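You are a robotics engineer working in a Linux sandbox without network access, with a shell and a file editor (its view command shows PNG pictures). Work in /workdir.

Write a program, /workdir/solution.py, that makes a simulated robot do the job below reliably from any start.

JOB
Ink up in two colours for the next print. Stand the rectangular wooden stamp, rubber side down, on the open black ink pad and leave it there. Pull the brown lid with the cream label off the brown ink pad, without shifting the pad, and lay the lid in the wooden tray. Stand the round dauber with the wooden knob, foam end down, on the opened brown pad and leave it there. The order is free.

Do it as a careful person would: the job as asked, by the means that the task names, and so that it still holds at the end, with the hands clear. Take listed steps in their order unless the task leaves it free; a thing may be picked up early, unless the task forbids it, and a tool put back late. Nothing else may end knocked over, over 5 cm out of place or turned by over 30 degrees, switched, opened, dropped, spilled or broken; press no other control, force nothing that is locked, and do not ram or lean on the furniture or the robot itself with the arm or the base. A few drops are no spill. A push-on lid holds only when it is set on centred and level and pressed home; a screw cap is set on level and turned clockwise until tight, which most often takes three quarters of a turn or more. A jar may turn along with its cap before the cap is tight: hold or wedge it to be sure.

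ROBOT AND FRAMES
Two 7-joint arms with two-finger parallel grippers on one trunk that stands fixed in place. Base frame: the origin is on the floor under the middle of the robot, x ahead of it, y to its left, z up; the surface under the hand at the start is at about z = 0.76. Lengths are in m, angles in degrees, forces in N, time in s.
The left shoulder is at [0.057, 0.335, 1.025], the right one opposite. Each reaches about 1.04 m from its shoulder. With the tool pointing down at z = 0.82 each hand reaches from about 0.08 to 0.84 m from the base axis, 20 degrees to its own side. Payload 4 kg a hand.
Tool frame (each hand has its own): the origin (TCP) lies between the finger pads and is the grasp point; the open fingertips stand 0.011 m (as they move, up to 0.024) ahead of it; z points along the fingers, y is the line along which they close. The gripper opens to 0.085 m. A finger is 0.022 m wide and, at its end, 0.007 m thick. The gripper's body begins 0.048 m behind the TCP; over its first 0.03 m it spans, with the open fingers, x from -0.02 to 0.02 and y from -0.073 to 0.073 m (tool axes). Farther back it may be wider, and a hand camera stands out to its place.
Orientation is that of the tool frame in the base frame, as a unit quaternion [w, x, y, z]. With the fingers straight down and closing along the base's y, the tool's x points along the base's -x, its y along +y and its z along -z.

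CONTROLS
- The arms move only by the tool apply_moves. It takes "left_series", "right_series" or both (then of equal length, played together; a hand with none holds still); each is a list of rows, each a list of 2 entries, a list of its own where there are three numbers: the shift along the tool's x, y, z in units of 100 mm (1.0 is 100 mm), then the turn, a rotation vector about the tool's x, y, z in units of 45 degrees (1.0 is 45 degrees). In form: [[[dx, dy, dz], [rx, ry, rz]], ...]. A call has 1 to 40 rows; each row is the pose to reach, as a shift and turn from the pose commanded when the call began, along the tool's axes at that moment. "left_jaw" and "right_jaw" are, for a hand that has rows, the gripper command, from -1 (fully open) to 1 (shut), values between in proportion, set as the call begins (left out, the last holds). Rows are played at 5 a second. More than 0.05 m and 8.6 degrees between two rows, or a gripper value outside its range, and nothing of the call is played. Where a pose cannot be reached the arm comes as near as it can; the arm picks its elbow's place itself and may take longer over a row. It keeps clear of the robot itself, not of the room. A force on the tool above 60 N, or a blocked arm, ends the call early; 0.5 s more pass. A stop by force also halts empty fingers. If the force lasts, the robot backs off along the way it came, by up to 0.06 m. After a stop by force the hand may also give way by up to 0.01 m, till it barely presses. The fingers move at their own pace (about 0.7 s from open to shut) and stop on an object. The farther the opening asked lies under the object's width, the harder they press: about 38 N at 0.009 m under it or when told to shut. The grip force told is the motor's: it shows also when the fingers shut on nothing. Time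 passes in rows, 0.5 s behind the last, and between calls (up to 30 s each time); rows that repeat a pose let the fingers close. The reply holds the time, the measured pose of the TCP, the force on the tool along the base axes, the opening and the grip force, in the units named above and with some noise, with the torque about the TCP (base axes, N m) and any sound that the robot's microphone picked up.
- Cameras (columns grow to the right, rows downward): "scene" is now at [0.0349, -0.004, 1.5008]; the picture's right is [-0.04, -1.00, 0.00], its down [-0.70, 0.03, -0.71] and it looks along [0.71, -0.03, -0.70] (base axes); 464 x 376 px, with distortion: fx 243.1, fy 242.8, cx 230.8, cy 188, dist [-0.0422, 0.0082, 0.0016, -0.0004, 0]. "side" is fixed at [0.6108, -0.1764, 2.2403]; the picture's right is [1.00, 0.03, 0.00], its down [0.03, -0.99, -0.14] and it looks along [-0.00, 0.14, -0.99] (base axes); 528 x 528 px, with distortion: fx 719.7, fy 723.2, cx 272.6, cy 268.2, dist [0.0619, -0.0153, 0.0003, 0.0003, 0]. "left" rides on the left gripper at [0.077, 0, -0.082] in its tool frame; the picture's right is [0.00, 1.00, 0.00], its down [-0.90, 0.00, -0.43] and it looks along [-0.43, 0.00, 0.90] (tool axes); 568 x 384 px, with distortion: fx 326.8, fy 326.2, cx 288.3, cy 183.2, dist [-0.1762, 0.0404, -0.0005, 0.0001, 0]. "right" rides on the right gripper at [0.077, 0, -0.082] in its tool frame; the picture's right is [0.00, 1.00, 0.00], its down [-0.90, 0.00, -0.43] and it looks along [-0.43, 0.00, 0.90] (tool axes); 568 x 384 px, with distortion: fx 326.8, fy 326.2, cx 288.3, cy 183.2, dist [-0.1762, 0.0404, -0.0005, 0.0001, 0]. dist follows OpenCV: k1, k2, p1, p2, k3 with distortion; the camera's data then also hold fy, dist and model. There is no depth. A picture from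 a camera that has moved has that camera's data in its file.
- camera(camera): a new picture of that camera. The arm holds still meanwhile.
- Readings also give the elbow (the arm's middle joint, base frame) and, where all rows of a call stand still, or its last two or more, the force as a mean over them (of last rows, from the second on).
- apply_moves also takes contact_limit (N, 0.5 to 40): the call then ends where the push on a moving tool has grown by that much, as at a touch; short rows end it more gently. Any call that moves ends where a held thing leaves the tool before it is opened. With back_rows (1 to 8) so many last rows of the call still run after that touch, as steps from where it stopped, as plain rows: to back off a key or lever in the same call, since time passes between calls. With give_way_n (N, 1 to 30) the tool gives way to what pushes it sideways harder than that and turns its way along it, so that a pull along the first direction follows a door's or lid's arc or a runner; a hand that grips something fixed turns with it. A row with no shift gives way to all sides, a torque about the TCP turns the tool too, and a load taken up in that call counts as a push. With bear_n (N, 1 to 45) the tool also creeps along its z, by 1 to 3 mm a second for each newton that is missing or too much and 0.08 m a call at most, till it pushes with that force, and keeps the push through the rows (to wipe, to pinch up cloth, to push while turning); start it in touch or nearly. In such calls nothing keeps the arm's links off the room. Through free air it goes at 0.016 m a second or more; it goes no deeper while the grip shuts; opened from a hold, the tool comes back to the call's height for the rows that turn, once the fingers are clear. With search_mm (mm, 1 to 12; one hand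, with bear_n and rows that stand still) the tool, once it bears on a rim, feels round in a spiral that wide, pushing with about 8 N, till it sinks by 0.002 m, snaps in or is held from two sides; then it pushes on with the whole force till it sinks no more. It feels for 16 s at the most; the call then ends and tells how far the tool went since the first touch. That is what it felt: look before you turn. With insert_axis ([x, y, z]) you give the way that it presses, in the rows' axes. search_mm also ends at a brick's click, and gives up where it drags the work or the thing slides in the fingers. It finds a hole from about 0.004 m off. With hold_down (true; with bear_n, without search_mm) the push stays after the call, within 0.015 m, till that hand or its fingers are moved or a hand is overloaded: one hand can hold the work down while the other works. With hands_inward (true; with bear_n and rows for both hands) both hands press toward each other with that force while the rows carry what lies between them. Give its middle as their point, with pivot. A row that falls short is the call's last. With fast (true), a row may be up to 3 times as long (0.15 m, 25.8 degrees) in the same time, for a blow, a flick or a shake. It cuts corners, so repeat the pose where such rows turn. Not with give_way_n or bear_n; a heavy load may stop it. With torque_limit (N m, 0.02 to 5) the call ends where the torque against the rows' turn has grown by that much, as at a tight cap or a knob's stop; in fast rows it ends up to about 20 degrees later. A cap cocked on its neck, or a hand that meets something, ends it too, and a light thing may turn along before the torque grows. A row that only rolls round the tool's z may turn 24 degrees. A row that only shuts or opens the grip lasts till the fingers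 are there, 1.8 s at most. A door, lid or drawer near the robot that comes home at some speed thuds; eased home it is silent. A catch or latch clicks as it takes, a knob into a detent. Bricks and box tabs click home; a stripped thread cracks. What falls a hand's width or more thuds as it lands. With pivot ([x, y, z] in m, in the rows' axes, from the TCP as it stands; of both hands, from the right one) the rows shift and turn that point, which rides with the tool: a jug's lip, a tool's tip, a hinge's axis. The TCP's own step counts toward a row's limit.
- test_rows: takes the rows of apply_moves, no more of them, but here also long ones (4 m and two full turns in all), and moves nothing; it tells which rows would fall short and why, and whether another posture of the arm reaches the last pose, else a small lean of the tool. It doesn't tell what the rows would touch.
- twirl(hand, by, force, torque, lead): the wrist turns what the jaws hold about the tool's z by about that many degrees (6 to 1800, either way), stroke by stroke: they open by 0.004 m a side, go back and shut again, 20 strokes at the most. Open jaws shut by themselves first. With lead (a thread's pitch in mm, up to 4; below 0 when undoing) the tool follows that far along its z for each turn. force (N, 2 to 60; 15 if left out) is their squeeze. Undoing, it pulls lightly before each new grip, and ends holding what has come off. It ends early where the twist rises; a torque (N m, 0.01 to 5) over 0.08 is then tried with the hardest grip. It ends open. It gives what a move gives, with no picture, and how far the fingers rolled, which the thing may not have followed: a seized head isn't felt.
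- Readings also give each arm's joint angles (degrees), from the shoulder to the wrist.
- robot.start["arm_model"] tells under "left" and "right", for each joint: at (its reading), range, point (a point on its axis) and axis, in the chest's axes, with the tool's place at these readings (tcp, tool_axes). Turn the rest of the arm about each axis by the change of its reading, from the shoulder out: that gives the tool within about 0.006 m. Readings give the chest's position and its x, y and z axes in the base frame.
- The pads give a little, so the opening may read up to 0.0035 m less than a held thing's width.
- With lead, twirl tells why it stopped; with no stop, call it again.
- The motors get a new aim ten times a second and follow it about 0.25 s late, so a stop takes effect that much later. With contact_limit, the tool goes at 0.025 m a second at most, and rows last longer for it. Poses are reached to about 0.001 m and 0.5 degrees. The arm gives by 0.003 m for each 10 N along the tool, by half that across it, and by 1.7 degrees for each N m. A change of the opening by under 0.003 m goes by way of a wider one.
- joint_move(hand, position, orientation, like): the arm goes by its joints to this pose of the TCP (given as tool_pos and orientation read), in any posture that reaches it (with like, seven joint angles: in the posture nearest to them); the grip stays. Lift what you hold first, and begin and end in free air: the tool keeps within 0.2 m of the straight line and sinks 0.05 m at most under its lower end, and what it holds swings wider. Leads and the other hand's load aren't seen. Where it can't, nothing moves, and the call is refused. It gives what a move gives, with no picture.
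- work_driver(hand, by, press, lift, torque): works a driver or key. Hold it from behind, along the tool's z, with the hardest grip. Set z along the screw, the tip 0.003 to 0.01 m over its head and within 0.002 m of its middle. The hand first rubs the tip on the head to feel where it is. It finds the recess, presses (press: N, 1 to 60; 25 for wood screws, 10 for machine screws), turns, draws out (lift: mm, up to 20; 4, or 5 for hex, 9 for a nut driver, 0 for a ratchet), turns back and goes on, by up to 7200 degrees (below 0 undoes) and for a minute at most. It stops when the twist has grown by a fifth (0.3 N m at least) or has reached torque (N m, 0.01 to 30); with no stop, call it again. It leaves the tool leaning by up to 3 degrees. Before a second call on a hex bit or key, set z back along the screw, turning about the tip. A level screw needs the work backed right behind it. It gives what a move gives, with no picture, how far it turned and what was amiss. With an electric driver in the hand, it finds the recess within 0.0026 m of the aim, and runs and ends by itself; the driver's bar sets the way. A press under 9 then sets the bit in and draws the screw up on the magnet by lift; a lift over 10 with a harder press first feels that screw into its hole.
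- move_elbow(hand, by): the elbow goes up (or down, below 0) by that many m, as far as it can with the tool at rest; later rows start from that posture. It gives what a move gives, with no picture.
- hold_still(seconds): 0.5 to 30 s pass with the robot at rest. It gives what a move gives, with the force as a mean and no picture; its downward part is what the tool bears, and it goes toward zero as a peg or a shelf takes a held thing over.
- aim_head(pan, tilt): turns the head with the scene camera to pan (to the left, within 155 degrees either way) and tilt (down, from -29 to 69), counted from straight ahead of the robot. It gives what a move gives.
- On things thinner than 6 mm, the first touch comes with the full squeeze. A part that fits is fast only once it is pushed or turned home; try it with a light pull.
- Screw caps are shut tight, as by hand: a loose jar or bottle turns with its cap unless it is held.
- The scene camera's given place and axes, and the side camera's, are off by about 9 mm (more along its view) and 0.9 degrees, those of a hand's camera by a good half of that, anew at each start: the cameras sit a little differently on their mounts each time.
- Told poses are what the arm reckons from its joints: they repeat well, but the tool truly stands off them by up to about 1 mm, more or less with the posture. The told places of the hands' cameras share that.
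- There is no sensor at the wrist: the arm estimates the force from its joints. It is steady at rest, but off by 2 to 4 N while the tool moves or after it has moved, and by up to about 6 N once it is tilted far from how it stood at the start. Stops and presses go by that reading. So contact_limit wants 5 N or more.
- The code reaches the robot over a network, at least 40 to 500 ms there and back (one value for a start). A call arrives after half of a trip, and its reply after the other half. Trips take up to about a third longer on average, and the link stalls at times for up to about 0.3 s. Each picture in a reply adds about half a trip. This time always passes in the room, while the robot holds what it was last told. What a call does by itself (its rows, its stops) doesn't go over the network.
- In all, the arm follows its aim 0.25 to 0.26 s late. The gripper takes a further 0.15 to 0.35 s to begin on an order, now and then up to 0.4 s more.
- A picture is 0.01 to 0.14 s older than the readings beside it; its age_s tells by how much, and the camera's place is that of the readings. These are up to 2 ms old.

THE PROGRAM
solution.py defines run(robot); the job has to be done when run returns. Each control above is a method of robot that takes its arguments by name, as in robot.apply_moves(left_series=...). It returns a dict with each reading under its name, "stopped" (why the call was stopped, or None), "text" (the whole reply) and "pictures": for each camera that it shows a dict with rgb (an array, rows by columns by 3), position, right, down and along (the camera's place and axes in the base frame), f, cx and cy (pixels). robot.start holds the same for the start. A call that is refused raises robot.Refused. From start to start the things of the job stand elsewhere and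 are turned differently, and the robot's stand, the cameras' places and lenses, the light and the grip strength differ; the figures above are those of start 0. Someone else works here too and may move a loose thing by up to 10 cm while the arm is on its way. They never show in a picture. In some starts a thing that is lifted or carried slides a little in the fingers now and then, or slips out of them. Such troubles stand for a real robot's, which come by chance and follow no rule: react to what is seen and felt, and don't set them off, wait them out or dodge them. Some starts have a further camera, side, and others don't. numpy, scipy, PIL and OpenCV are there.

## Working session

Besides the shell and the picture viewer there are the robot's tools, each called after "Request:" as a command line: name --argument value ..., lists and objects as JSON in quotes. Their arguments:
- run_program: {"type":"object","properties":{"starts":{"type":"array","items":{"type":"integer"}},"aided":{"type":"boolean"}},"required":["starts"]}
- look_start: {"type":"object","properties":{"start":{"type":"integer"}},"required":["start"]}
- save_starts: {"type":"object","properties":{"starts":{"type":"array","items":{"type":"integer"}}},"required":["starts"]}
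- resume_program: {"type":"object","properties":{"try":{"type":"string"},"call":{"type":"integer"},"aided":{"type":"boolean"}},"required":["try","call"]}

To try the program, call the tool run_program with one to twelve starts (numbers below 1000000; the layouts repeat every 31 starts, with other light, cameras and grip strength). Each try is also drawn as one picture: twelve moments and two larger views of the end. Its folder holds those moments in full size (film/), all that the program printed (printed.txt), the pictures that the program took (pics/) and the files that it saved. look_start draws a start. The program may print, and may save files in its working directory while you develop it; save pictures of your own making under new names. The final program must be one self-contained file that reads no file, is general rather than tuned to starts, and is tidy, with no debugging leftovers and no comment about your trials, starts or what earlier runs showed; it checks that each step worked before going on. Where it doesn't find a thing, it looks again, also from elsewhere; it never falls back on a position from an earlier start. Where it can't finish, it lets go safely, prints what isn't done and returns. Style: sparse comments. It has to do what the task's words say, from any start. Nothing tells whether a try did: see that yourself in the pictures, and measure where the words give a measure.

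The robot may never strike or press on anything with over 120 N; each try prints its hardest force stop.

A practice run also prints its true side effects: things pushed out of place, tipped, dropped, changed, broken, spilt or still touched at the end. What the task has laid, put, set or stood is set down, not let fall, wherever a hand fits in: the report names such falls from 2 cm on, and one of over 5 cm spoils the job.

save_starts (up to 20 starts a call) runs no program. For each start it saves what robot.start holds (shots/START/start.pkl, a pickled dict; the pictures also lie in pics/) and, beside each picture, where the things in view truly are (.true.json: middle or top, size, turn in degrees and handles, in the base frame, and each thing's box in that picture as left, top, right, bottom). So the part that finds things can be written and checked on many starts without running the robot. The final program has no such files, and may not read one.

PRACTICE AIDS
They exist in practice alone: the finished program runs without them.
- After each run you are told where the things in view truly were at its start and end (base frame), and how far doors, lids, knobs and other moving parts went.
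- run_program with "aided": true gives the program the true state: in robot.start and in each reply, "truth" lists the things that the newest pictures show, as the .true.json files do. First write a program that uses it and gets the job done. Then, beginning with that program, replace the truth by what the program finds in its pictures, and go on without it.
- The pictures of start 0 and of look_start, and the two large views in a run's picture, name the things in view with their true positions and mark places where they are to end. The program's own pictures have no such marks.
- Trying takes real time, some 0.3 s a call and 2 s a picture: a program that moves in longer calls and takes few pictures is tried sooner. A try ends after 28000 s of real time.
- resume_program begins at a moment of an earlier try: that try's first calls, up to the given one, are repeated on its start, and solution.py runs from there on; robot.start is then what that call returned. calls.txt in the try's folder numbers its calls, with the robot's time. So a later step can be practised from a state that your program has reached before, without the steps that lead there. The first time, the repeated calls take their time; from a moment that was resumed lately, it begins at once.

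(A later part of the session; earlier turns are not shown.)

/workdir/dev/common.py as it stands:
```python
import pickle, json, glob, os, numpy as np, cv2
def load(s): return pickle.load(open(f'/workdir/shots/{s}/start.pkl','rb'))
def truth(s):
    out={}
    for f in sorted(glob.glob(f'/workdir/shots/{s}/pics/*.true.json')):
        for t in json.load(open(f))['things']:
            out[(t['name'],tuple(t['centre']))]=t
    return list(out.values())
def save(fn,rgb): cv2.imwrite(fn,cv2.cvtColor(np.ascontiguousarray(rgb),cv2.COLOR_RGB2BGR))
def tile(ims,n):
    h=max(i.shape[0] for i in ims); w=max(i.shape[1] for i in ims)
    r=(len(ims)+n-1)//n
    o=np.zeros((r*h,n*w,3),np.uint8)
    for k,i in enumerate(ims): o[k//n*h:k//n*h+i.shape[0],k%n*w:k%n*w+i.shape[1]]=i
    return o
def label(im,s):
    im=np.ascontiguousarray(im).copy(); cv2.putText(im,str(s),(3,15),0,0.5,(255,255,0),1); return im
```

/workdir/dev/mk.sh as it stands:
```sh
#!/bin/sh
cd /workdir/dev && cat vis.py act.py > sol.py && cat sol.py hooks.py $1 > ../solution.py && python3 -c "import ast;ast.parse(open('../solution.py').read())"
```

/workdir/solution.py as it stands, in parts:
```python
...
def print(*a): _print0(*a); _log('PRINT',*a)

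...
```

Request:
run_program --starts '[20,11]' --aided true

```text
start 20: the program ran to its end; ended at 707 s after 465 calls; force stops 0; side effects: none; picture: runs/032_start20/film.png
truly, at the start (base frame, m): wooden stamp middle [0.765, 0.183, 0.776], turned -90.0 degrees; black ink pad middle [0.809, -0.009, 0.771], turned -74.0 degrees; sepia ink pad middle [0.54, 0.0, 0.768], turned 0.0 degrees; tray for finished cards middle [0.526, 0.186, 0.772], turned 30.0 degrees; ink dauber middle [0.675, -0.362, 0.795], turned -100.0 degrees; ink pad lid middle [0.54, 0.0, 0.775], turned 0.0 degrees; square acrylic block middle [0.702, -0.021, 0.77], turned -77.0 degrees; white tag middle [0.69, -0.46, 0.76], turned -96.0 degrees; long lettering stamp middle [0.702, -0.021, 0.764], turned 103.0 degrees; pink ledger card middle [0.765, 0.183, 0.763], turned -82.0 degrees; scrap paper sheet middle [0.805, 0.223, 0.763], its own corners [[0.672, 0.369, 0.763], [0.715, 0.046, 0.763], [0.939, 0.076, 0.763], [0.896, 0.399, 0.763]], 100% lying open; ink pad lid middle [0.764, -0.128, 0.766], turned -4.0 degrees; heat tool switch middle [0.81, -0.471, 0.82], slid to 0.0 (shut 0.0, open 0.012); heat tool middle [0.81, -0.458, 0.788], turned -90.0 degrees; kraft backing card middle [0.685, -0.6, 0.76], turned -86.0 degrees; heat tool cord middle [0.612, -0.646, 0.765]
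truly, at the end (base frame, m): wooden stamp middle [0.765, 0.183, 0.776], turned -90.0 degrees; black ink pad middle [0.809, -0.009, 0.771], turned -74.0 degrees; sepia ink pad middle [0.585, -0.011, 0.768], turned 10.0 degrees; tray for finished cards middle [0.526, 0.187, 0.772], turned 30.0 degrees; ink dauber middle [0.675, -0.362, 0.795], turned -100.0 degrees; ink pad lid middle [0.524, 0.185, 0.771], turned -60.0 degrees; pink ledger card middle [0.765, 0.183, 0.763], turned -82.0 degrees; white tag middle [0.69, -0.46, 0.76], turned -96.0 degrees; square acrylic block middle [0.702, -0.021, 0.77], turned -77.0 degrees; long lettering stamp middle [0.702, -0.021, 0.764], turned 103.0 degrees; scrap paper sheet middle [0.805, 0.223, 0.763], its own corners [[0.672, 0.369, 0.763], [0.715, 0.046, 0.763], [0.939, 0.076, 0.763], [0.896, 0.399, 0.763]], 100% lying open; heat tool cord middle [0.612, -0.646, 0.765]; kraft backing card middle [0.685, -0.6, 0.76], turned -86.0 degrees; heat tool switch middle [0.81, -0.471, 0.82], slid to 0.0 (shut 0.0, open 0.012); heat tool middle [0.81, -0.458, 0.788], turned -90.0 degrees; craft mat middle [0.898, 0.216, 0.761], turned -90.0 degrees
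truly, parts that move: heat tool switch slides from 0 (shut) to 12 (open) mm: 0 at the start, 0 to 0 on the way, 0 at the end
CASE 0 [('ink ', [0.549, 0.071, 0.775], 11)]
  drag [0.09, 0.0, 0.0]
  drag [0.09, 0.0, 0.0]
  drag [0.09, 0.0, 0.0]
 -> True 4 [[0.585, -0.01], [0.525, 0.187]]
CASE 1 [('ink ', [0.537, 0.077, 0.782], 17)]
 -> True 1 [[0.585, -0.01], [0.525, 0.187]]
CASE 2 [('ink ', [0.536, 0.076, 0.779], 22)]
  drag [0.09, 0.0, 0.0]
lid: the lid has moved
 -> True 3 [[0.585, -0.01], [0.525, 0.187]]
CASE 3 [('ink ', [0.519, 0.137, 0.783], 20)]
 -> True 1 [[0.585, -0.01], [0.526, 0.187]]
CASE 4 [('ink ', [0.537, 0.058, 0.766], 0)]
  drag [0.087, 0.023, 0.0]
 -> True 2 [[0.585, -0.011], [0.526, 0.187]]
CASE 5 [('ink ', [0.537, 0.052, 0.773], 11)]
 -> True 1 [[0.585, -0.011], [0.526, 0.187]]

start 11: the program ran to its end; ended at 721 s after 466 calls; force stops 0; side effects: card tray was pushed out of place; picture: runs/032_start11/film.png
truly, at the start (base frame, m): wooden stamp middle [0.765, 0.183, 0.776], turned -90.0 degrees; black ink pad middle [0.809, -0.009, 0.771], turned -74.0 degrees; sepia ink pad middle [0.54, 0.0, 0.768], turned 0.0 degrees; tray for finished cards middle [0.515, 0.177, 0.772], turned 48.0 degrees; ink dauber middle [0.535, -0.362, 0.795], turned 47.0 degrees; white tag middle [0.69, -0.46, 0.76], turned -96.0 degrees; ink pad lid middle [0.54, 0.0, 0.775], turned 0.0 degrees; ink pad lid middle [0.764, -0.128, 0.766], turned -4.0 degrees; pink ledger card middle [0.765, 0.183, 0.763], turned -82.0 degrees; scrap paper sheet middle [0.805, 0.223, 0.763], its own corners [[0.672, 0.369, 0.763], [0.715, 0.046, 0.763], [0.939, 0.076, 0.763], [0.896, 0.399, 0.763]], 100% lying open; square acrylic block middle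 [0.702, -0.021, 0.77], turned -77.0 degrees; heat tool middle [0.81, -0.458, 0.788], turned -90.0 degrees; long lettering stamp middle [0.702, -0.021, 0.764], turned 103.0 degrees; long acrylic block middle [0.87, -0.25, 0.765], turned -6.0 degrees; kraft backing card middle [0.685, -0.6, 0.76], turned -86.0 degrees; heat tool cord middle [0.612, -0.646, 0.765]
truly, at the end (base frame, m): wooden stamp middle [0.765, 0.183, 0.776], turned -90.0 degrees; black ink pad middle [0.809, -0.009, 0.771], turned -74.0 degrees; sepia ink pad middle [0.546, -0.02, 0.768], turned 6.0 degrees; tray for finished cards middle [0.577, 0.255, 0.772], turned 83.0 degrees; ink dauber middle [0.535, -0.362, 0.795], turned 47.0 degrees; ink pad lid middle [0.578, 0.255, 0.771], turned -7.0 degrees; pink ledger card middle [0.765, 0.183, 0.763], turned -82.0 degrees; scrap paper sheet middle [0.805, 0.223, 0.763], its own corners [[0.672, 0.369, 0.763], [0.715, 0.046, 0.763], [0.939, 0.076, 0.763], [0.896, 0.399, 0.763]], 100% lying open; white tag middle [0.69, -0.46, 0.76], turned -96.0 degrees; square acrylic block middle [0.702, -0.021, 0.77], turned -77.0 degrees; long lettering stamp middle [0.702, -0.021, 0.764], turned 103.0 degrees; heat tool cord middle [0.612, -0.646, 0.765]; kraft backing card middle [0.685, -0.6, 0.76], turned -86.0 degrees; craft mat middle [0.898, 0.216, 0.761], turned -90.0 degrees; heat tool middle [0.81, -0.458, 0.788], turned -90.0 degrees; 11 Janvier 1896 date stamp middle [0.894, 0.434, 0.769], turned -80.0 degrees
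CASE 0 [('ink ', [0.539, 0.072, 0.781], 17)]
lid: the fingers did not close on the lid
  drag [0.078, 0.045, 0.0]
 -> True 3 [[0.546, -0.019], [0.577, 0.255]]
CASE 1 [('ink ', [0.53, 0.089, 0.766], 0)]
 -> True 1 [[0.546, -0.019], [0.577, 0.255]]
CASE 2 [('ink ', [0.527, 0.106, 0.766], 0)]
 -> True 1 [[0.546, -0.019], [0.577, 0.255]]
CASE 3 [('ink ', [0.521, 0.12, 0.78], 16)]
 -> True 1 [[0.546, -0.019], [0.577, 0.255]]
CASE 4 [('ink ', [0.535, 0.074, 0.766], 0)]
  drag [0.0, 0.02, 0.0]
 -> True 2 [[0.546, -0.019], [0.577, 0.255]]
CASE 5 []
  drag [0.0, 0.04, 0.0]
  drag [-0.014, 0.014, 0.0]
 -> True 3 [[0.546, -0.02], [0.577, 0.255]]
```

```bash
cd /workdir/dev && cp act.py act_v5_relaxed.py && cp act_v4.py act.py && ./mk.sh && cp sol.py ../solution.py && awk 'length>120{print FILENAME": "FNR}' sol.py; python3 -m pyflakes sol.py 2>&1 | head; grep -n "open(\|pickle\|truth\|print(" ../solution.py; diff act_v3.py act.py; python3 -c "print([(s,s%31) for s in (620000+k for k in (1,3,5,7,8,9,11,12,13,15,17,20))])"
```

```text
python3.13: No module named pyflakes
1274:                print(f'{name}: {trouble}')
1299:            print(f'Stopped: {trouble}')
1301:    print('Not done: ' + '; '.join(undone) if undone else 'All three steps are done.')
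203,205c203,205
<         return [Grip(Pose(UP * (0.0022 + tip_drop(0.068, tilt)), hand_axes(yaw, tilt)), 0.068, opening,
<                      abs(tilt) / 30 + (opening < 0.08))
<                 for yaw in (0, 180) for tilt in range(-20, 51, 10) for opening in (0.082, 0.076)]
---
>         ways = product((0, 180), range(-20, 51, 10), (0.082, 0.076), (0.0022, 0.006))
>         return [Grip(Pose(UP * (height + tip_drop(0.068, tilt)), hand_axes(yaw, tilt)), 0.068, opening,
>                      abs(tilt) / 30 + (opening < 0.08) + 2 * (height > 0.003)) for yaw, tilt, opening, height in ways]
253a254,256
>     def nearer_arm(self, point):
>         return min(self.arms, key=lambda a: distance(a.shoulder, point) - 0.05 * (not a.is_at(a.rest, 0.02)))
> 
316c319
<         arm = arm or min(self.arms, key=lambda a: distance(a.shoulder, point) - 0.05 * (not a.is_at(a.rest, 0.02)))
---
>         arm = arm or self.nearer_arm(point)
415c418,419
<                     side = np.abs(side + 0.003) - 0.003
---
>                     wall = np.abs(side + 0.003) - 0.003
>                     side = np.minimum(wall, 4 * wall)  # A point in the thin wall is never deep in it.
701a706,707
>         elif name == 'lid':
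>             self.drag_lid(self.way_out(thing))
714a721,748
> 
>     def way_out(self, lid):
>         """The shift, never uphill, that takes a hemmed-in lid to where the fingers fit round it."""
>         size, options = np.array(SHAPES['lid'].size), []
>         points = box_points(-size / 2, size / 2, 0.01) + UP * (size[2] / 2 + 0.002)
>         for yaw, length in product(range(0, 360, 30), (0.02, 0.04, 0.06, 0.09)):
>             way = spin(yaw)[:, 0] * length
>             place = self.things['lid'] = self.resting('lid', lid + way)
>             swept = np.concatenate([place.apply(points), place.apply(points) - way / 3])
>             if way @ lid.R[:, 2] > -0.05 * length and self.clearance(swept, ['lid']) > 0.0025:
>                 options.append((least_cost(self.plans('lid', self.targets('lid'))) + 60 * length, way))
>         self.things['lid'] = lid
>         if not ranked(options):
>             raise Trouble('there is no room to take the lid')
>         return cheapest(options)[1]
> 
>     def drag_lid(self, way):
>         """Slides the lid under the shut fingertips."""
>         top = self.things['lid'].apply(UP * SHAPES['lid'].size[2])
>         arm = self.nearer_arm(top)
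>         touch = Pose(top + UP * fingertip(0), hand_axes(arm.bearing(top), 0))
>         self.other(arm).park()
>         arm.travel(touch + UP * 0.02, 0)
>         if not arm.lower(touch - UP * 0.01, step=0.002, force=5):
>             raise Trouble('the lid is no longer under the hand')
>         arm.move(arm.pose + way, step=0.003, bear_n=5)
>         arm.move(arm.pose + UP * 0.03, step=0.01)
>         self.things['lid'] = self.resting('lid', self.things['lid'] + way)
[(620001, 1), (620003, 3), (620005, 5), (620007, 7), (620008, 8), (620009, 9), (620011, 11), (620012, 12), (620013, 13), (620015, 15), (620017, 17), (620020, 20)]
```

Request:
run_program --starts '[620001,620003,620005,620007,620008,620009,620011,620012,620013,620015,620017,620020]'

```text
start 620001: the program ran to its end; ended at 302 s after 171 calls; force stops 0; side effects: card tray was pushed out of place; picture: runs/033_start620001/film.png
truly, at the start (base frame, m): wooden stamp middle [0.815, 0.133, 0.776], turned -90.0 degrees; black ink pad middle [0.859, -0.059, 0.771], turned -74.0 degrees; sepia ink pad middle [0.59, -0.05, 0.768], turned 0.0 degrees; tray for finished cards middle [0.594, 0.334, 0.772], turned -46.0 degrees; ink dauber middle [0.656, -0.249, 0.795], turned 145.0 degrees; ink pad lid middle [0.59, -0.05, 0.775], turned 0.0 degrees; pink ledger card middle [0.815, 0.133, 0.763], turned -82.0 degrees; square acrylic block middle [0.752, -0.072, 0.77], turned -77.0 degrees; long lettering stamp middle [0.752, -0.072, 0.764], turned 103.0 degrees; scrap paper sheet middle [0.856, 0.172, 0.763], its own corners [[0.722, 0.319, 0.763], [0.765, -0.004, 0.763], [0.989, 0.026, 0.763], [0.946, 0.349, 0.763]], 100% lying open; white tag middle [0.74, -0.51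, 0.76], turned -96.0 degrees
truly, at the end (base frame, m): wooden stamp middle [0.859, -0.06, 0.792], turned -73.0 degrees; black ink pad middle [0.86, -0.059, 0.771], turned -74.0 degrees; sepia ink pad middle [0.588, -0.049, 0.768], turned -1.0 degrees; tray for finished cards middle [0.601, 0.427, 0.772], turned -50.0 degrees; ink dauber middle [0.586, -0.049, 0.812], turned 159.0 degrees; ink pad lid middle [0.6, 0.426, 0.771], turned 41.0 degrees; white tag middle [0.74, -0.51, 0.76], turned -96.0 degrees; heat tool cord middle [0.662, -0.696, 0.765]; kraft backing card middle [0.735, -0.65, 0.76], turned -86.0 degrees; heat tool switch middle [0.86, -0.521, 0.82], slid to 0.0 (shut 0.0, open 0.012)
truly, parts that move: heat tool switch slides from 0 (shut) to 12 (open) mm: 0 at the start, 0 to 0 on the way, 0 at the end
All three steps are done.

start 620003: the program ran to its end; ended at 289 s after 169 calls; force stops 0; side effects: none; picture: runs/033_start620003/film.png
truly, at the start (base frame, m): wooden stamp middle [0.815, 0.133, 0.776], turned -90.0 degrees; black ink pad middle [0.859, -0.059, 0.771], turned -74.0 degrees; sepia ink pad middle [0.59, -0.05, 0.768], turned 0.0 degrees; tray for finished cards middle [0.593, 0.308, 0.772], turned -70.0 degrees; ink dauber middle [0.536, -0.424, 0.795], turned 151.0 degrees; white tag middle [0.74, -0.51, 0.76], turned -96.0 degrees; ink pad lid middle [0.59, -0.05, 0.775], turned 0.0 degrees; ink pad lid middle [0.814, -0.178, 0.766], turned -4.0 degrees; heat tool switch middle [0.86, -0.521, 0.82], slid to 0.0 (shut 0.0, open 0.012); square acrylic block middle [0.752, -0.072, 0.77], turned -77.0 degrees; long lettering stamp middle [0.752, -0.072, 0.764], turned 103.0 degrees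; heat tool middle [0.86, -0.508, 0.788], turned -90.0 degrees; kraft backing card middle [0.735, -0.65, 0.76], turned -86.0 degrees; heat tool cord middle [0.662, -0.696, 0.765]; long acrylic block middle [0.92, -0.3, 0.765], turned -6.0 degrees
truly, at the end (base frame, m): wooden stamp middle [0.858, -0.06, 0.792], turned -73.0 degrees; black ink pad middle [0.859, -0.059, 0.771], turned -74.0 degrees; sepia ink pad middle [0.589, -0.05, 0.768], turned 0.0 degrees; tray for finished cards middle [0.593, 0.308, 0.772], turned -70.0 degrees; ink dauber middle [0.587, -0.052, 0.812], turned -179.0 degrees; ink pad lid middle [0.592, 0.307, 0.771], turned 20.0 degrees; white tag middle [0.74, -0.51, 0.76], turned -96.0 degrees; heat tool cord middle [0.662, -0.696, 0.765]; kraft backing card middle [0.735, -0.65, 0.76], turned -86.0 degrees; heat tool switch middle [0.86, -0.521, 0.82], slid to 0.0 (shut 0.0, open 0.012)
truly, parts that move: heat tool switch slides from 0 (shut) to 12 (open) mm: 0 at the start, 0 to 0 on the way, 0 at the end
All three steps are done.

start 620005: the program ran to its end; ended at 327 s after 181 calls; force stops 0; side effects: none; picture: runs/033_start620005/film.png
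truly, at the start (base frame, m): wooden stamp middle [0.815, 0.183, 0.776], turned -90.0 degrees; black ink pad middle [0.859, -0.009, 0.771], turned -74.0 degrees; sepia ink pad middle [0.59, 0.0, 0.768], turned 0.0 degrees; tray for finished cards middle [0.614, 0.326, 0.772], turned 76.0 degrees; ink dauber middle [0.733, -0.311, 0.795], turned -8.0 degrees; ink pad lid middle [0.59, 0.0, 0.775], turned 0.0 degrees; white tag middle [0.74, -0.46, 0.76], turned -96.0 degrees; square acrylic block middle [0.752, -0.021, 0.77], turned -77.0 degrees; ink pad lid middle [0.814, -0.128, 0.766], turned -4.0 degrees; long lettering stamp middle [0.752, -0.021, 0.764], turned 103.0 degrees
truly, at the end (base frame, m): wooden stamp middle [0.859, -0.01, 0.792], turned -73.0 degrees; black ink pad middle [0.859, -0.009, 0.771], turned -73.0 degrees; sepia ink pad middle [0.59, 0.001, 0.768], turned 0.0 degrees; tray for finished cards middle [0.614, 0.326, 0.772], turned 76.0 degrees; ink dauber middle [0.589, -0.001, 0.812], turned 23.0 degrees; ink pad lid middle [0.614, 0.326, 0.771], turned -14.0 degrees; white tag middle [0.74, -0.46, 0.76], turned -96.0 degrees; heat tool cord middle [0.662, -0.646, 0.765]; kraft backing card middle [0.735, -0.6, 0.76], turned -86.0 degrees; heat tool switch middle [0.86, -0.471, 0.82], slid to 0.0 (shut 0.0, open 0.012); heat tool middle [0.86, -0.458, 0.788], turned -90.0 degrees
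truly, parts that move: heat tool switch slides from 0 (shut) to 12 (open) mm: 0 at the start, 0 to 0 on the way, 0 at the end
dauber: the dauber slipped out of the fingers
All three steps are done.

start 620007: the program ran to its end; ended at 272 s after 158 calls; force stops 0; side effects: none; picture: runs/033_start620007/film.png
truly, at the start (base frame, m): wooden stamp middle [0.715, 0.183, 0.776], turned -90.0 degrees; black ink pad middle [0.759, -0.009, 0.771], turned -74.0 degrees; sepia ink pad middle [0.49, 0.0, 0.768], turned 0.0 degrees; tray for finished cards middle [0.504, 0.386, 0.772], turned 61.0 degrees; ink dauber middle [0.493, -0.399, 0.795], turned 27.0 degrees; ink pad lid middle [0.49, 0.0, 0.775], turned 0.0 degrees; ink pad lid middle [0.714, -0.128, 0.766], turned -4.0 degrees; square acrylic block middle [0.652, -0.022, 0.77], turned -77.0 degrees; white tag middle [0.64, -0.46, 0.76], turned -96.0 degrees; long lettering stamp middle [0.652, -0.022, 0.764], turned 103.0 degrees; heat tool switch middle [0.76, -0.471, 0.82], slid to 0.0 (shut 0.0, open 0.012); long acrylic block middle [0.82, -0.25, 0.765], turned -6.0 degrees; pink ledger card middle [0.716, 0.183, 0.763], turned -82.0 degrees; heat tool middle [0.76, -0.458, 0.788], turned -90.0 degrees; scrap paper sheet middle [0.756, 0.222, 0.763], its own corners [[0.622, 0.369, 0.763], [0.665, 0.046, 0.763], [0.889, 0.076, 0.763], [0.846, 0.399, 0.763]], 100% lying open
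truly, at the end (base frame, m): wooden stamp middle [0.759, -0.01, 0.792], turned -74.0 degrees; black ink pad middle [0.76, -0.009, 0.771], turned -74.0 degrees; sepia ink pad middle [0.49, 0.001, 0.768], turned 0.0 degrees; tray for finished cards middle [0.504, 0.386, 0.772], turned 61.0 degrees; ink dauber middle [0.489, -0.001, 0.812], turned 72.0 degrees; ink pad lid middle [0.503, 0.386, 0.771], turned -30.0 degrees; white tag middle [0.64, -0.46, 0.76], turned -96.0 degrees; heat tool switch middle [0.76, -0.471, 0.82], slid to 0.0 (shut 0.0, open 0.012); heat tool cord middle [0.562, -0.646, 0.765]; kraft backing card middle [0.635, -0.6, 0.76], turned -86.0 degrees; heat tool middle [0.76, -0.458, 0.788], turned -90.0 degrees; pink ledger card middle [0.716, 0.183, 0.763], turned -82.0 degrees; scrap paper sheet middle [0.756, 0.222, 0.763], its own corners [[0.622, 0.369, 0.763], [0.665, 0.046, 0.763], [0.889, 0.076, 0.763], [0.846, 0.399, 0.763]], 100% lying open; heat tool plug middle [0.795, -0.673, 0.835], turned 180.0 degrees; 11 Janvier 1896 date stamp middle [0.844, 0.434, 0.769], turned -80.0 degrees; No 7 number stamp middle [0.841, 0.478, 0.769], turned -80.0 degrees
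truly, parts that move: heat tool switch slides from 0 (shut) to 12 (open) mm: 0 at the start, 0 to 0 on the way, 0 at the end
All three steps are done.

start 620008: the program ran to its end; ended at 302 s after 164 calls; force stops 0; side effects: none; picture: runs/033_start620008/film.png
truly, at the start (base frame, m): wooden stamp middle [0.815, 0.183, 0.776], turned -90.0 degrees; black ink pad middle [0.859, -0.009, 0.771], turned -74.0 degrees; sepia ink pad middle [0.59, 0.0, 0.768], turned 0.0 degrees; tray for finished cards middle [0.543, 0.181, 0.772], turned 106.0 degrees; ink dauber middle [0.455, -0.221, 0.795], turned 105.0 degrees; ink pad lid middle [0.59, 0.0, 0.775], turned 0.0 degrees; square acrylic block middle [0.752, -0.022, 0.77], turned -77.0 degrees; long lettering stamp middle [0.752, -0.022, 0.764], turned 103.0 degrees; ink pad lid middle [0.814, -0.128, 0.766], turned -4.0 degrees; white tag middle [0.74, -0.46, 0.76], turned -96.0 degrees; pink ledger card middle [0.816, 0.183, 0.763], turned -82.0 degrees
truly, at the end (base frame, m): wooden stamp middle [0.859, -0.009, 0.792], turned -74.0 degrees; black ink pad middle [0.859, -0.009, 0.771], turned -74.0 degrees; sepia ink pad middle [0.589, 0.001, 0.768], turned 0.0 degrees; tray for finished cards middle [0.543, 0.181, 0.772], turned 106.0 degrees; ink dauber middle [0.587, -0.001, 0.812], turned 120.0 degrees; ink pad lid middle [0.537, 0.181, 0.771], turned 16.0 degrees; white tag middle [0.74, -0.46, 0.76], turned -96.0 degrees; heat tool cord middle [0.662, -0.646, 0.765]; kraft backing card middle [0.735, -0.6, 0.76], turned -86.0 degrees; heat tool switch middle [0.86, -0.471, 0.82], slid to 0.0 (shut 0.0, open 0.012); heat tool middle [0.86, -0.458, 0.788],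 turned -90.0 degrees
truly, parts that move: heat tool switch slides from 0 (shut) to 12 (open) mm: 0 at the start, 0 to 0 on the way, 0 at the end
All three steps are done.

start 620009: the program ran to its end; ended at 249 s after 158 calls; force stops 0; side effects: none; picture: runs/033_start620009/film.png
truly, at the start (base frame, m): wooden stamp middle [0.765, 0.183, 0.776], turned -90.0 degrees; black ink pad middle [0.809, -0.009, 0.771], turned -74.0 degrees; sepia ink pad middle [0.54, 0.0, 0.768], turned 0.0 degrees; tray for finished cards middle [0.491, 0.328, 0.772], turned -12.0 degrees; ink dauber middle [0.65, -0.172, 0.795], turned 64.0 degrees; ink pad lid middle [0.764, -0.128, 0.766], turned -4.0 degrees; ink pad lid middle [0.54, 0.0, 0.775], turned 0.0 degrees; white tag middle [0.69, -0.46, 0.76], turned -96.0 degrees; square acrylic block middle [0.702, -0.022, 0.77], turned -77.0 degrees; long lettering stamp middle [0.702, -0.022, 0.764], turned 103.0 degrees; long acrylic block middle [0.87, -0.25, 0.765], turned -6.0 degrees; heat tool middle [0.81, -0.458, 0.788], turned -90.0 degrees; pink ledger card middle [0.766, 0.183, 0.763], turned -82.0 degrees; grey pear stamp middle [0.89, -0.095, 0.765], turned -90.0 degrees; small monogram stamp middle [0.878, -0.049, 0.764], turned -106.0 degrees; scrap paper sheet middle [0.806, 0.222, 0.763], its own corners [[0.672, 0.369, 0.763], [0.715, 0.046, 0.763], [0.939, 0.076, 0.763], [0.896, 0.399, 0.763]], 100% lying open
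truly, at the end (base frame, m): wooden stamp middle [0.809, -0.01, 0.792], turned -73.0 degrees; black ink pad middle [0.81, -0.01, 0.771], turned -74.0 degrees; sepia ink pad middle [0.538, 0.0, 0.768], turned 0.0 degrees; tray for finished cards middle [0.491, 0.328, 0.772], turned -12.0 degrees; ink dauber middle [0.537, 0.0, 0.812], turned 79.0 degrees; ink pad lid middle [0.491, 0.326, 0.771], turned -13.0 degrees; white tag middle [0.69, -0.46, 0.76], turned -96.0 degrees; heat tool cord middle [0.612, -0.646, 0.765]; kraft backing card middle [0.685, -0.6, 0.76], turned -86.0 degrees; heat tool middle [0.81, -0.458, 0.788], turned -90.0 degrees
All three steps are done.

start 620011: the program ran to its end; ended at 319 s after 179 calls; force stops 0; side effects: none; picture: runs/033_start620011/film.png
truly, at the start (base frame, m): wooden stamp middle [0.765, 0.183, 0.776], turned -90.0 degrees; black ink pad middle [0.809, -0.009, 0.771], turned -74.0 degrees; sepia ink pad middle [0.54, 0.0, 0.768], turned 0.0 degrees; tray for finished cards middle [0.515, 0.177, 0.772], turned 48.0 degrees; ink dauber middle [0.535, -0.362, 0.795], turned 47.0 degrees; ink pad lid middle [0.54, 0.0, 0.775], turned 0.0 degrees; pink ledger card middle [0.766, 0.183, 0.763], turned -82.0 degrees; square acrylic block middle [0.702, -0.022, 0.77], turned -77.0 degrees; long lettering stamp middle [0.702, -0.022, 0.764], turned 103.0 degrees; scrap paper sheet middle [0.806, 0.222, 0.763], its own corners [[0.672, 0.369, 0.763], [0.715, 0.046, 0.763], [0.939, 0.076, 0.763], [0.896, 0.399, 0.763]], 100% lying open; ink pad lid middle [0.764, -0.128, 0.766], turned -4.0 degrees; white tag middle [0.69, -0.46, 0.76], turned -96.0 degrees
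truly, at the end (base frame, m): wooden stamp middle [0.809, -0.01, 0.792], turned -73.0 degrees; black ink pad middle [0.81, -0.01, 0.771], turned -74.0 degrees; sepia ink pad middle [0.539, 0.0, 0.768], turned 0.0 degrees; tray for finished cards middle [0.515, 0.202, 0.772], turned 48.0 degrees; ink dauber middle [0.538, 0.0, 0.812], turned 77.0 degrees; ink pad lid middle [0.513, 0.201, 0.771], turned -42.0 degrees; white tag middle [0.69, -0.46, 0.76], turned -96.0 degrees; heat tool cord middle [0.612, -0.646, 0.765]; kraft backing card middle [0.685, -0.6, 0.76], turned -86.0 degrees; heat tool switch middle [0.81, -0.471, 0.82], slid to 0.0 (shut 0.0, open 0.012); heat tool middle [0.81, -0.458, 0.788], turned -90.0 degrees
truly, parts that move: heat tool switch slides from 0 (shut) to 12 (open) mm: 0 at the start, 0 to 0 on the way, 0 at the end
All three steps are done.

start 620012: the program ran to its end; ended at 371 s after 179 calls; force stops 0; side effects: none; picture: runs/033_start620012/film.png
truly, at the start (base frame, m): wooden stamp middle [0.765, 0.183, 0.776], turned -90.0 degrees; black ink pad middle [0.809, -0.009, 0.771], turned -74.0 degrees; sepia ink pad middle [0.54, 0.0, 0.768], turned 0.0 degrees; tray for finished cards middle [0.474, 0.148, 0.772], turned -18.0 degrees; ink dauber middle [0.465, -0.326, 0.795], turned -43.0 degrees; ink pad lid middle [0.54, 0.0, 0.775], turned 0.0 degrees; square acrylic block middle [0.702, -0.021, 0.77], turned -77.0 degrees; long lettering stamp middle [0.702, -0.021, 0.764], turned 103.0 degrees; pink ledger card middle [0.765, 0.183, 0.763], turned -82.0 degrees; scrap paper sheet middle [0.805, 0.223, 0.763], its own corners [[0.672, 0.369, 0.763], [0.715, 0.046, 0.763],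 [0.939, 0.076, 0.763], [0.896, 0.399, 0.763]], 100% lying open; ink pad lid middle [0.764, -0.128, 0.766], turned -4.0 degrees; white tag middle [0.69, -0.46, 0.76], turned -96.0 degrees
truly, at the end (base frame, m): wooden stamp middle [0.809, -0.01, 0.792], turned -73.0 degrees; black ink pad middle [0.809, -0.009, 0.771], turned -74.0 degrees; sepia ink pad middle [0.541, 0.003, 0.768], turned 0.0 degrees; tray for finished cards middle [0.483, 0.169, 0.772], turned -18.0 degrees; ink dauber middle [0.538, 0.002, 0.812], turned -13.0 degrees; white tag middle [0.69, -0.46, 0.76], turned -96.0 degrees; ink pad lid middle [0.48, 0.169, 0.771], turned -18.0 degrees; heat tool cord middle [0.612, -0.646, 0.765]; kraft backing card middle [0.685, -0.6, 0.76], turned -86.0 degrees; heat tool middle [0.81, -0.458, 0.788], turned -90.0 degrees
All three steps are done.

start 620013: the program ran to its end; ended at 306 s after 162 calls; force stops 0; side effects: none; picture: runs/033_start620013/film.png
truly, at the start (base frame, m): wooden stamp middle [0.815, 0.183, 0.776], turned -90.0 degrees; black ink pad middle [0.859, -0.009, 0.771], turned -74.0 degrees; sepia ink pad middle [0.59, 0.0, 0.768], turned 0.0 degrees; tray for finished cards middle [0.539, 0.251, 0.772], turned 179.0 degrees; ink dauber middle [0.494, -0.262, 0.795], turned 107.0 degrees; ink pad lid middle [0.59, 0.0, 0.775], turned 0.0 degrees; square acrylic block middle [0.752, -0.022, 0.77], turned -77.0 degrees; long lettering stamp middle [0.752, -0.022, 0.764], turned 103.0 degrees; ink pad lid middle [0.814, -0.128, 0.766], turned -4.0 degrees; white tag middle [0.74, -0.46, 0.76], turned -96.0 degrees
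truly, at the end (base frame, m): wooden stamp middle [0.859, -0.01, 0.792], turned -74.0 degrees; black ink pad middle [0.86, -0.01, 0.771], turned -74.0 degrees; sepia ink pad middle [0.589, 0.0, 0.768], turned -1.0 degrees; tray for finished cards middle [0.539, 0.251, 0.772], turned 179.0 degrees; ink dauber middle [0.586, 0.0, 0.812], turned 124.0 degrees; ink pad lid middle [0.536, 0.251, 0.771], turned -1.0 degrees; white tag middle [0.74, -0.46, 0.76], turned -96.0 degrees; heat tool cord middle [0.662, -0.646, 0.765]; kraft backing card middle [0.735, -0.6, 0.76], turned -86.0 degrees; heat tool middle [0.86, -0.458, 0.788], turned -90.0 degrees
All three steps are done.

start 620015: the program ran to its end; ended at 284 s after 165 calls; force stops 0; side effects: none; picture: runs/033_start620015/film.png
truly, at the start (base frame, m): wooden stamp middle [0.815, 0.133, 0.776], turned -90.0 degrees; black ink pad middle [0.859, -0.059, 0.771], turned -74.0 degrees; sepia ink pad middle [0.59, -0.05, 0.768], turned 0.0 degrees; tray for finished cards middle [0.594, 0.254, 0.772], turned 145.0 degrees; ink dauber middle [0.465, -0.16, 0.795], turned 142.0 degrees; ink pad lid middle [0.59, -0.05, 0.775], turned 0.0 degrees; white tag middle [0.74, -0.51, 0.76], turned -96.0 degrees; pink ledger card middle [0.815, 0.133, 0.763], turned -82.0 degrees; ink pad lid middle [0.814, -0.178, 0.766], turned -4.0 degrees; square acrylic block middle [0.752, -0.072, 0.77], turned -77.0 degrees; long lettering stamp middle [0.752, -0.072, 0.764], turned 103.0 degrees; scrap paper sheet middle [0.856, 0.172, 0.763], its own corners [[0.722, 0.319, 0.763], [0.765, -0.004, 0.763], [0.989, 0.026, 0.763], [0.946, 0.349, 0.763]], 100% lying open; heat tool middle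 [0.86, -0.508, 0.788], turned -90.0 degrees; kraft backing card middle [0.735, -0.65, 0.76], turned -86.0 degrees; long acrylic block middle [0.92, -0.3, 0.765], turned -6.0 degrees; heat tool cord middle [0.662, -0.696, 0.765]
truly, at the end (base frame, m): wooden stamp middle [0.858, -0.061, 0.792], turned -73.0 degrees; black ink pad middle [0.859, -0.059, 0.771], turned -74.0 degrees; sepia ink pad middle [0.589, -0.049, 0.768], turned 0.0 degrees; tray for finished cards middle [0.594, 0.254, 0.772], turned 145.0 degrees; ink dauber middle [0.588, -0.049, 0.812], turned 143.0 degrees; ink pad lid middle [0.59, 0.256, 0.771], turned -35.0 degrees; white tag middle [0.74, -0.51, 0.76], turned -96.0 degrees; heat tool cord middle [0.662, -0.696, 0.765]; kraft backing card middle [0.735, -0.65, 0.76], turned -86.0 degrees
All three steps are done.

start 620017: the program ran to its end; ended at 501 s after 294 calls; force stops 0; side effects: none; picture: runs/033_start620017/film.png
truly, at the start (base frame, m): wooden stamp middle [0.715, 0.183, 0.776], turned -90.0 degrees; black ink pad middle [0.759, -0.009, 0.771], turned -74.0 degrees; sepia ink pad middle [0.49, 0.0, 0.768], turned 0.0 degrees; tray for finished cards middle [0.474, 0.177, 0.772], turned 131.0 degrees; ink dauber middle [0.541, -0.289, 0.795], turned 87.0 degrees; ink pad lid middle [0.49, 0.0, 0.775], turned 0.0 degrees; ink pad lid middle [0.714, -0.128, 0.766], turned -4.0 degrees; square acrylic block middle [0.652, -0.021, 0.77], turned -77.0 degrees; long lettering stamp middle [0.652, -0.021, 0.764], turned 103.0 degrees; white tag middle [0.64, -0.46, 0.76], turned -96.0 degrees; long acrylic block middle [0.82, -0.25, 0.765], turned -6.0 degrees; grey pear stamp middle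 [0.84, -0.095, 0.765], turned -90.0 degrees; small monogram stamp middle [0.828, -0.049, 0.764], turned -106.0 degrees; heat tool middle [0.76, -0.458, 0.788], turned -90.0 degrees; grey key stamp middle [0.876, -0.106, 0.764], turned -90.0 degrees; manila tag middle [0.635, 0.955, 0.76], turned -82.0 degrees
truly, at the end (base frame, m): wooden stamp middle [0.759, -0.009, 0.792], turned -74.0 degrees; black ink pad middle [0.759, -0.009, 0.771], turned -74.0 degrees; sepia ink pad middle [0.494, 0.005, 0.768], turned -1.0 degrees; tray for finished cards middle [0.467, 0.277, 0.772], turned 132.0 degrees; ink dauber middle [0.493, 0.003, 0.812], turned 132.0 degrees; ink pad lid middle [0.466, 0.276, 0.771], turned 42.0 degrees; white tag middle [0.64, -0.46, 0.76], turned -96.0 degrees; heat tool cord middle [0.562, -0.646, 0.765]; kraft backing card middle [0.635, -0.6, 0.76], turned -86.0 degrees; heat tool middle [0.76, -0.458, 0.788], turned -90.0 degrees; pink ledger card middle [0.72, 0.188, 0.763], turned -77.0 degrees; scrap paper sheet middle [0.756, 0.222, 0.763], its own corners [[0.622, 0.368, 0.763], [0.666, 0.045, 0.763], [0.89, 0.076, 0.763], [0.846, 0.399, 0.763]], 100% lying open; heat tool plug middle [0.795, -0.673, 0.835], turned 180.0 degrees; ink pad lid middle [0.714, -0.128, 0.766], turned -4.0 degrees
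stamp: the stamp slipped out of the fingers
stamp: the stamp slipped out of the fingers
lid: the lid slipped out of the fingers
lid: the tray is no longer under the hand
lid: the lid did not come free
lid: the lid did not come free
All three steps are done.

start 620020: the program ran to its end; ended at 316 s after 182 calls; force stops 0; side effects: none; picture: runs/033_start620020/film.png
truly, at the start (base frame, m): wooden stamp middle [0.765, 0.183, 0.776], turned -90.0 degrees; black ink pad middle [0.809, -0.009, 0.771], turned -74.0 degrees; sepia ink pad middle [0.54, 0.0, 0.768], turned 0.0 degrees; tray for finished cards middle [0.526, 0.186, 0.772], turned 30.0 degrees; ink dauber middle [0.675, -0.362, 0.795], turned -100.0 degrees; white tag middle [0.69, -0.46, 0.76], turned -96.0 degrees; heat tool switch middle [0.81, -0.471, 0.82], slid to 0.0 (shut 0.0, open 0.012); ink pad lid middle [0.764, -0.128, 0.766], turned -4.0 degrees; ink pad lid middle [0.54, 0.0, 0.775], turned 0.0 degrees; heat tool middle [0.81, -0.458, 0.788], turned -90.0 degrees; kraft backing card middle [0.685, -0.6, 0.76], turned -86.0 degrees; heat tool cord middle [0.612, -0.646, 0.765]; square acrylic block middle [0.702, -0.022, 0.77], turned -77.0 degrees; long lettering stamp middle [0.702, -0.022, 0.764], turned 103.0 degrees; long acrylic block middle [0.87, -0.25, 0.765], turned -6.0 degrees
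truly, at the end (base frame, m): wooden stamp middle [0.809, -0.01, 0.792], turned -73.0 degrees; black ink pad middle [0.81, -0.01, 0.771], turned -73.0 degrees; sepia ink pad middle [0.54, 0.001, 0.768], turned 0.0 degrees; tray for finished cards middle [0.526, 0.186, 0.772], turned 30.0 degrees; ink dauber middle [0.54, -0.001, 0.812], turned -159.0 degrees; white tag middle [0.69, -0.46, 0.76], turned -96.0 degrees; ink pad lid middle [0.525, 0.185, 0.771], turned -60.0 degrees; heat tool cord middle [0.612, -0.646, 0.765]; kraft backing card middle [0.685, -0.6, 0.76], turned -86.0 degrees; heat tool switch middle [0.81, -0.471, 0.82], slid to 0.0 (shut 0.0, open 0.012); heat tool middle [0.81, -0.458, 0.788], turned -90.0 degrees
truly, parts that move: heat tool switch slides from 0 (shut) to 12 (open) mm: 0 at the start, 0 to 0 on the way, 0 at the end
dauber: the dauber slipped out of the fingers
All three steps are done.
```

View /workdir/runs/033_start620001/film.png

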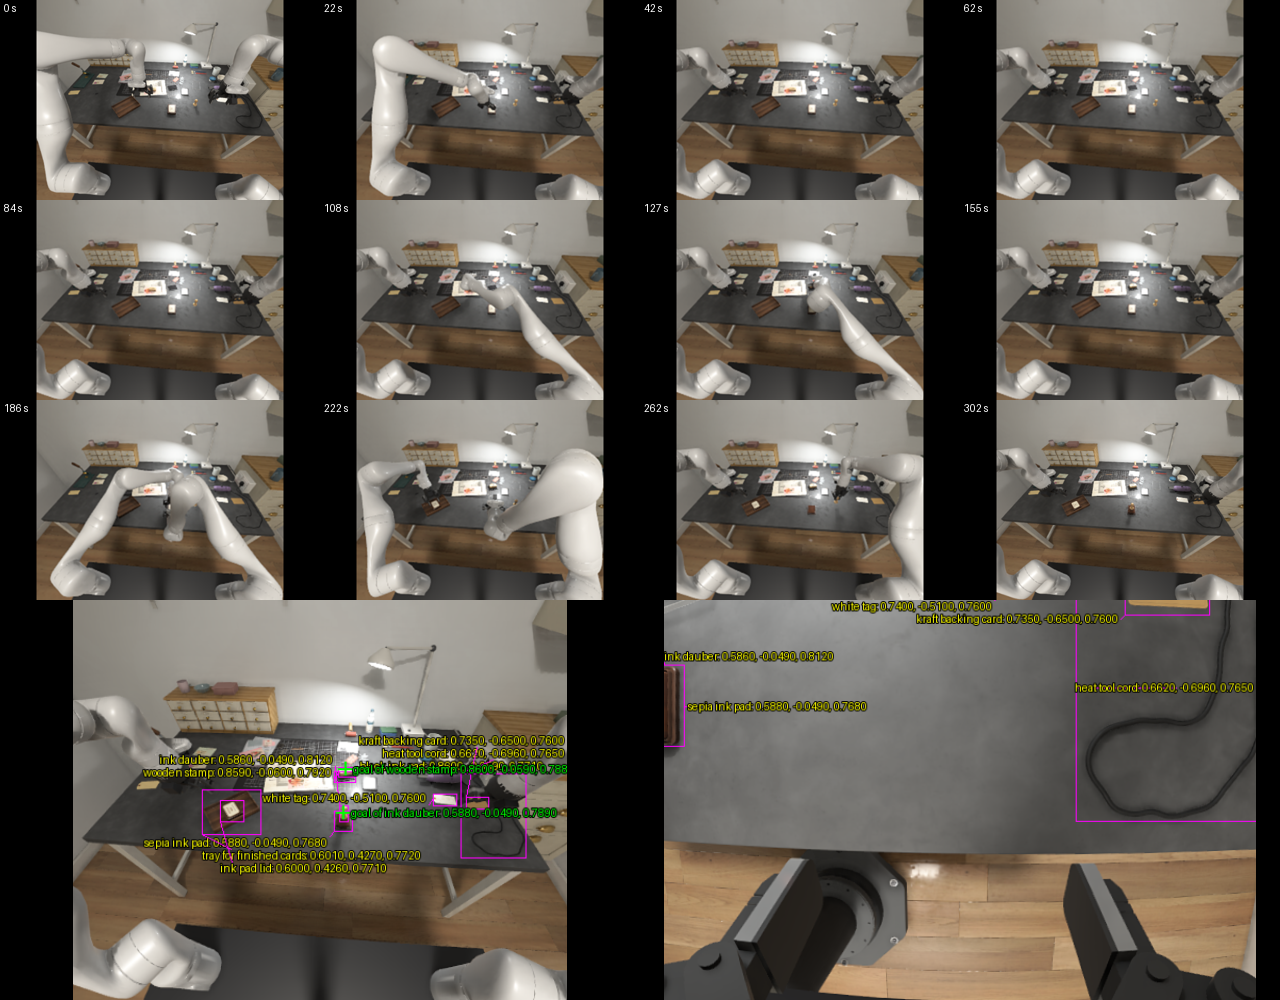

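```bash
cd /workdir/runs/033_start620001; ls . pics film | tr '\n' ' '; echo; cut -c1-110 calls.txt | sed -n 60,171p | awk '{printf "%s | ", $0} END{print ""}' | cut -c1-5000; cat ../../dev/q4.py
```

```text
.: calls.txt film film.png pics printed.txt solution.py  film: 00_0s.png 01_22s.png 02_42s.png 03_62s.png 04_84s.png 05_108s.png 06_127s.png 07_155s.png 08_186s.png 09_222s.png 10_262s.png 11_302s.png  pics: 000_left.json 000_left.png 000_right.json 000_right.png 000_scene.json 000_scene.png 000_side.json 000_side.png 007_left.json 007_left.png 008_right.json 008_right.png 010_left.json 010_left.png 013_left.json 013_left.png 015_left.json 015_left.png 018_left.json 018_left.png 021_left.json 021_left.png 023_left.json 023_left.png 027_right.json 027_right.png 030_right.json 030_right.png 033_right.json 033_right.png 035_right.json 035_right.png 039_left.json 039_left.png 043_right.json 043_right.png 047_left.json 047_left.png 051_right.json 051_right.png 055_left.json 055_left.png 058_left.json 058_left.png 063_right.json 063_right.png 068_right.json 068_right.png 073_right.json 073_right.png 078_right.json 078_right.png 093_right.json 093_right.png 095_right.json 095_right.png 099_left.json 099_left.png 105_right.json 105_right.png 108_right.json 108_right.png 114_left.json 114_left.png 119_left.json 119_left.png 133_left.json 133_left.png 136_left.json 136_left.png 141_left.json 141_left.png 145_left.json 145_left.png 160_left.json 160_left.png 164_right.json 164_right.png 166_right.json 166_right.png 169_right.json 169_right.png 173_right.json 173_right.png 179_right.json 179_right.png 183_right.json 183_right.png 194_right.json 194_right.png 196_right.json 196_right.png 200_left.json 200_left.png 202_left.json 202_left.png 
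60 122.7 s apply_moves | 61 122.9 s camera | 62 123.3 s test_rows | 63 124.4 s apply_moves | 64 125.5 s apply_moves | 65 126.8 s apply_moves | 66 129.3 s apply_moves | 67 131.4 s apply_moves | 68 133.2 s apply_moves | 69 134.7 s apply_moves | 70 136.6 s apply_moves | 71 144.5 s joint_move | 72 148.4 s apply_moves | 73 148.6 s camera | 74 151.5 s apply_moves | 75 151.7 s camera | 76 155.2 s apply_moves | 77 157.1 s apply_moves | 78 157.3 s camera | 79 159.9 s apply_moves | 80 161.0 s apply_moves | 81 166.7 s joint_move | 82 168.3 s apply_moves | 83 168.5 s camera | 84 169.7 s apply_moves | 85 172.0 s apply_moves | 86 172.2 s camera | 87 174.3 s apply_moves | 88 176.0 s apply_moves | 89 177.5 s apply_moves | 90 181.8 s apply_moves | 91 182.0 s camera | 92 183.2 s apply_moves | 93 185.7 s apply_moves | 94 187.6 s apply_moves | 95 187.9 s camera | 96 189.9 s apply_moves | 97 191.0 s apply_moves | 98 192.1 s apply_moves | 99 193.2 s apply_moves | 100 195.1 s apply_moves | 101 196.6 s apply_moves | 102 198.1 s apply_moves | 103 200.4 s apply_moves | 104 200.6 s test_rows | 105 200.8 s test_rows | 106 201.9 s apply_moves | 107 206.6 s apply_moves | 108 206.8 s camera | 109 209.3 s apply_moves | 110 209.5 s camera | 111 210.1 s test_rows | 112 210.3 s test_rows | 113 211.4 s apply_moves | 114 213.7 s apply_moves | 115 213.9 s camera | 116 214.6 s test_rows | 117 215.7 s apply_moves | 118 216.8 s apply_moves | 119 217.0 s camera | 120 217.3 s test_rows | 121 218.4 s apply_moves | 122 219.5 s apply_moves | 123 221.6 s apply_moves | 124 224.0 s apply_moves | 125 225.9 s apply_moves | 126 227.6 s apply_moves | 127 229.1 s apply_moves | 128 231.2 s apply_moves | 129 234.1 s apply_moves | 130 239.9 s joint_move | 131 242.0 s apply_moves | 132 242.2 s camera | 133 244.5 s apply_moves |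 134 247.4 s apply_moves | 135 247.6 s camera | 136 250.0 s apply_moves | 137 250.3 s camera | 138 250.8 s test_rows | 139 253.3 s apply_moves | 140 253.5 s camera | 141 254.8 s apply_moves | 142 257.3 s apply_moves | 143 259.4 s apply_moves | 144 259.6 s camera | 145 260.0 s test_rows | 146 260.2 s test_rows | 147 261.7 s apply_moves | 148 264.6 s apply_moves | 149 264.9 s camera | 150 265.4 s test_rows | 151 266.5 s apply_moves | 152 267.9 s apply_moves | 153 268.2 s camera | 154 268.6 s test_rows | 155 269.8 s apply_moves | 156 270.9 s apply_moves | 157 272.4 s apply_moves | 158 274.5 s apply_moves | 159 276.6 s apply_moves | 160 278.2 s apply_moves | 161 281.8 s apply_moves | 162 285.1 s apply_moves | 163 285.3 s camera | 164 288.1 s apply_moves | 165 288.3 s camera | 166 292.4 s apply_moves | 167 294.5 s apply_moves | 168 294.7 s camera | 169 298.4 s apply_moves | 170 298.6 s camera | 171 302.4 s apply_moves | 
import sys,cv2,glob
from common import save,tile,label
ims=[]
for a in sys.argv[3:]:
    d,ix=a.split(':')
    for n in ix.split(','):
        f=glob.glob(f'/workdir/runs/{d}/pics/{int(n):03d}_*.png')[0]
        k=float(sys.argv[2]); ims.append(label(cv2.resize(cv2.imread(f)[...,::-1].copy(),None,fx=k,fy=k,interpolation=cv2.INTER_AREA),f'{d[-6:]} {n}'))
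save('/workdir/dev/sheet.png',tile(ims,int(sys.argv[1])))
```

```bash
cd /workdir/dev && python3 q4.py 3 0.75 033_start620001:99,108,114,119,133,136,141,145,160 && python3 - <<'E'
import json,cv2,numpy as np
for n in (99,114,119,133,136,141,145):
    j=json.load(open(f'/workdir/runs/033_start620001/pics/{n:03d}_left.json')); print(n,np.round(j['position'],3),np.round(j['along'],2))
ims=[cv2.imread(f'/workdir/runs/033_start620001/film/{f}.png') for f in ('07_155s','08_186s','09_222s')]
print(ims[0].shape)
cv2.imwrite('sheet2.png',np.hstack([cv2.resize(i[120:290,90:330],None,fx=2,fy=2) for i in ims]))
E
```

```text
99 [0.56  0.334 1.072] [-0.01  0.   -1.  ]
114 [ 0.675 -0.05   0.923] [-0.43  0.   -0.9 ]
119 [ 0.678 -0.048  0.869] [-0.43 -0.01 -0.9 ]
133 [0.66  0.401 0.904] [-0.3  -0.3  -0.91]
136 [0.66  0.4   1.004] [-0.3  -0.29 -0.91]
141 [0.693 0.507 0.886] [-0.51 -0.43 -0.75]
145 [0.685 0.501 0.885] [-0.51 -0.43 -0.75]
(400, 640, 3)
```

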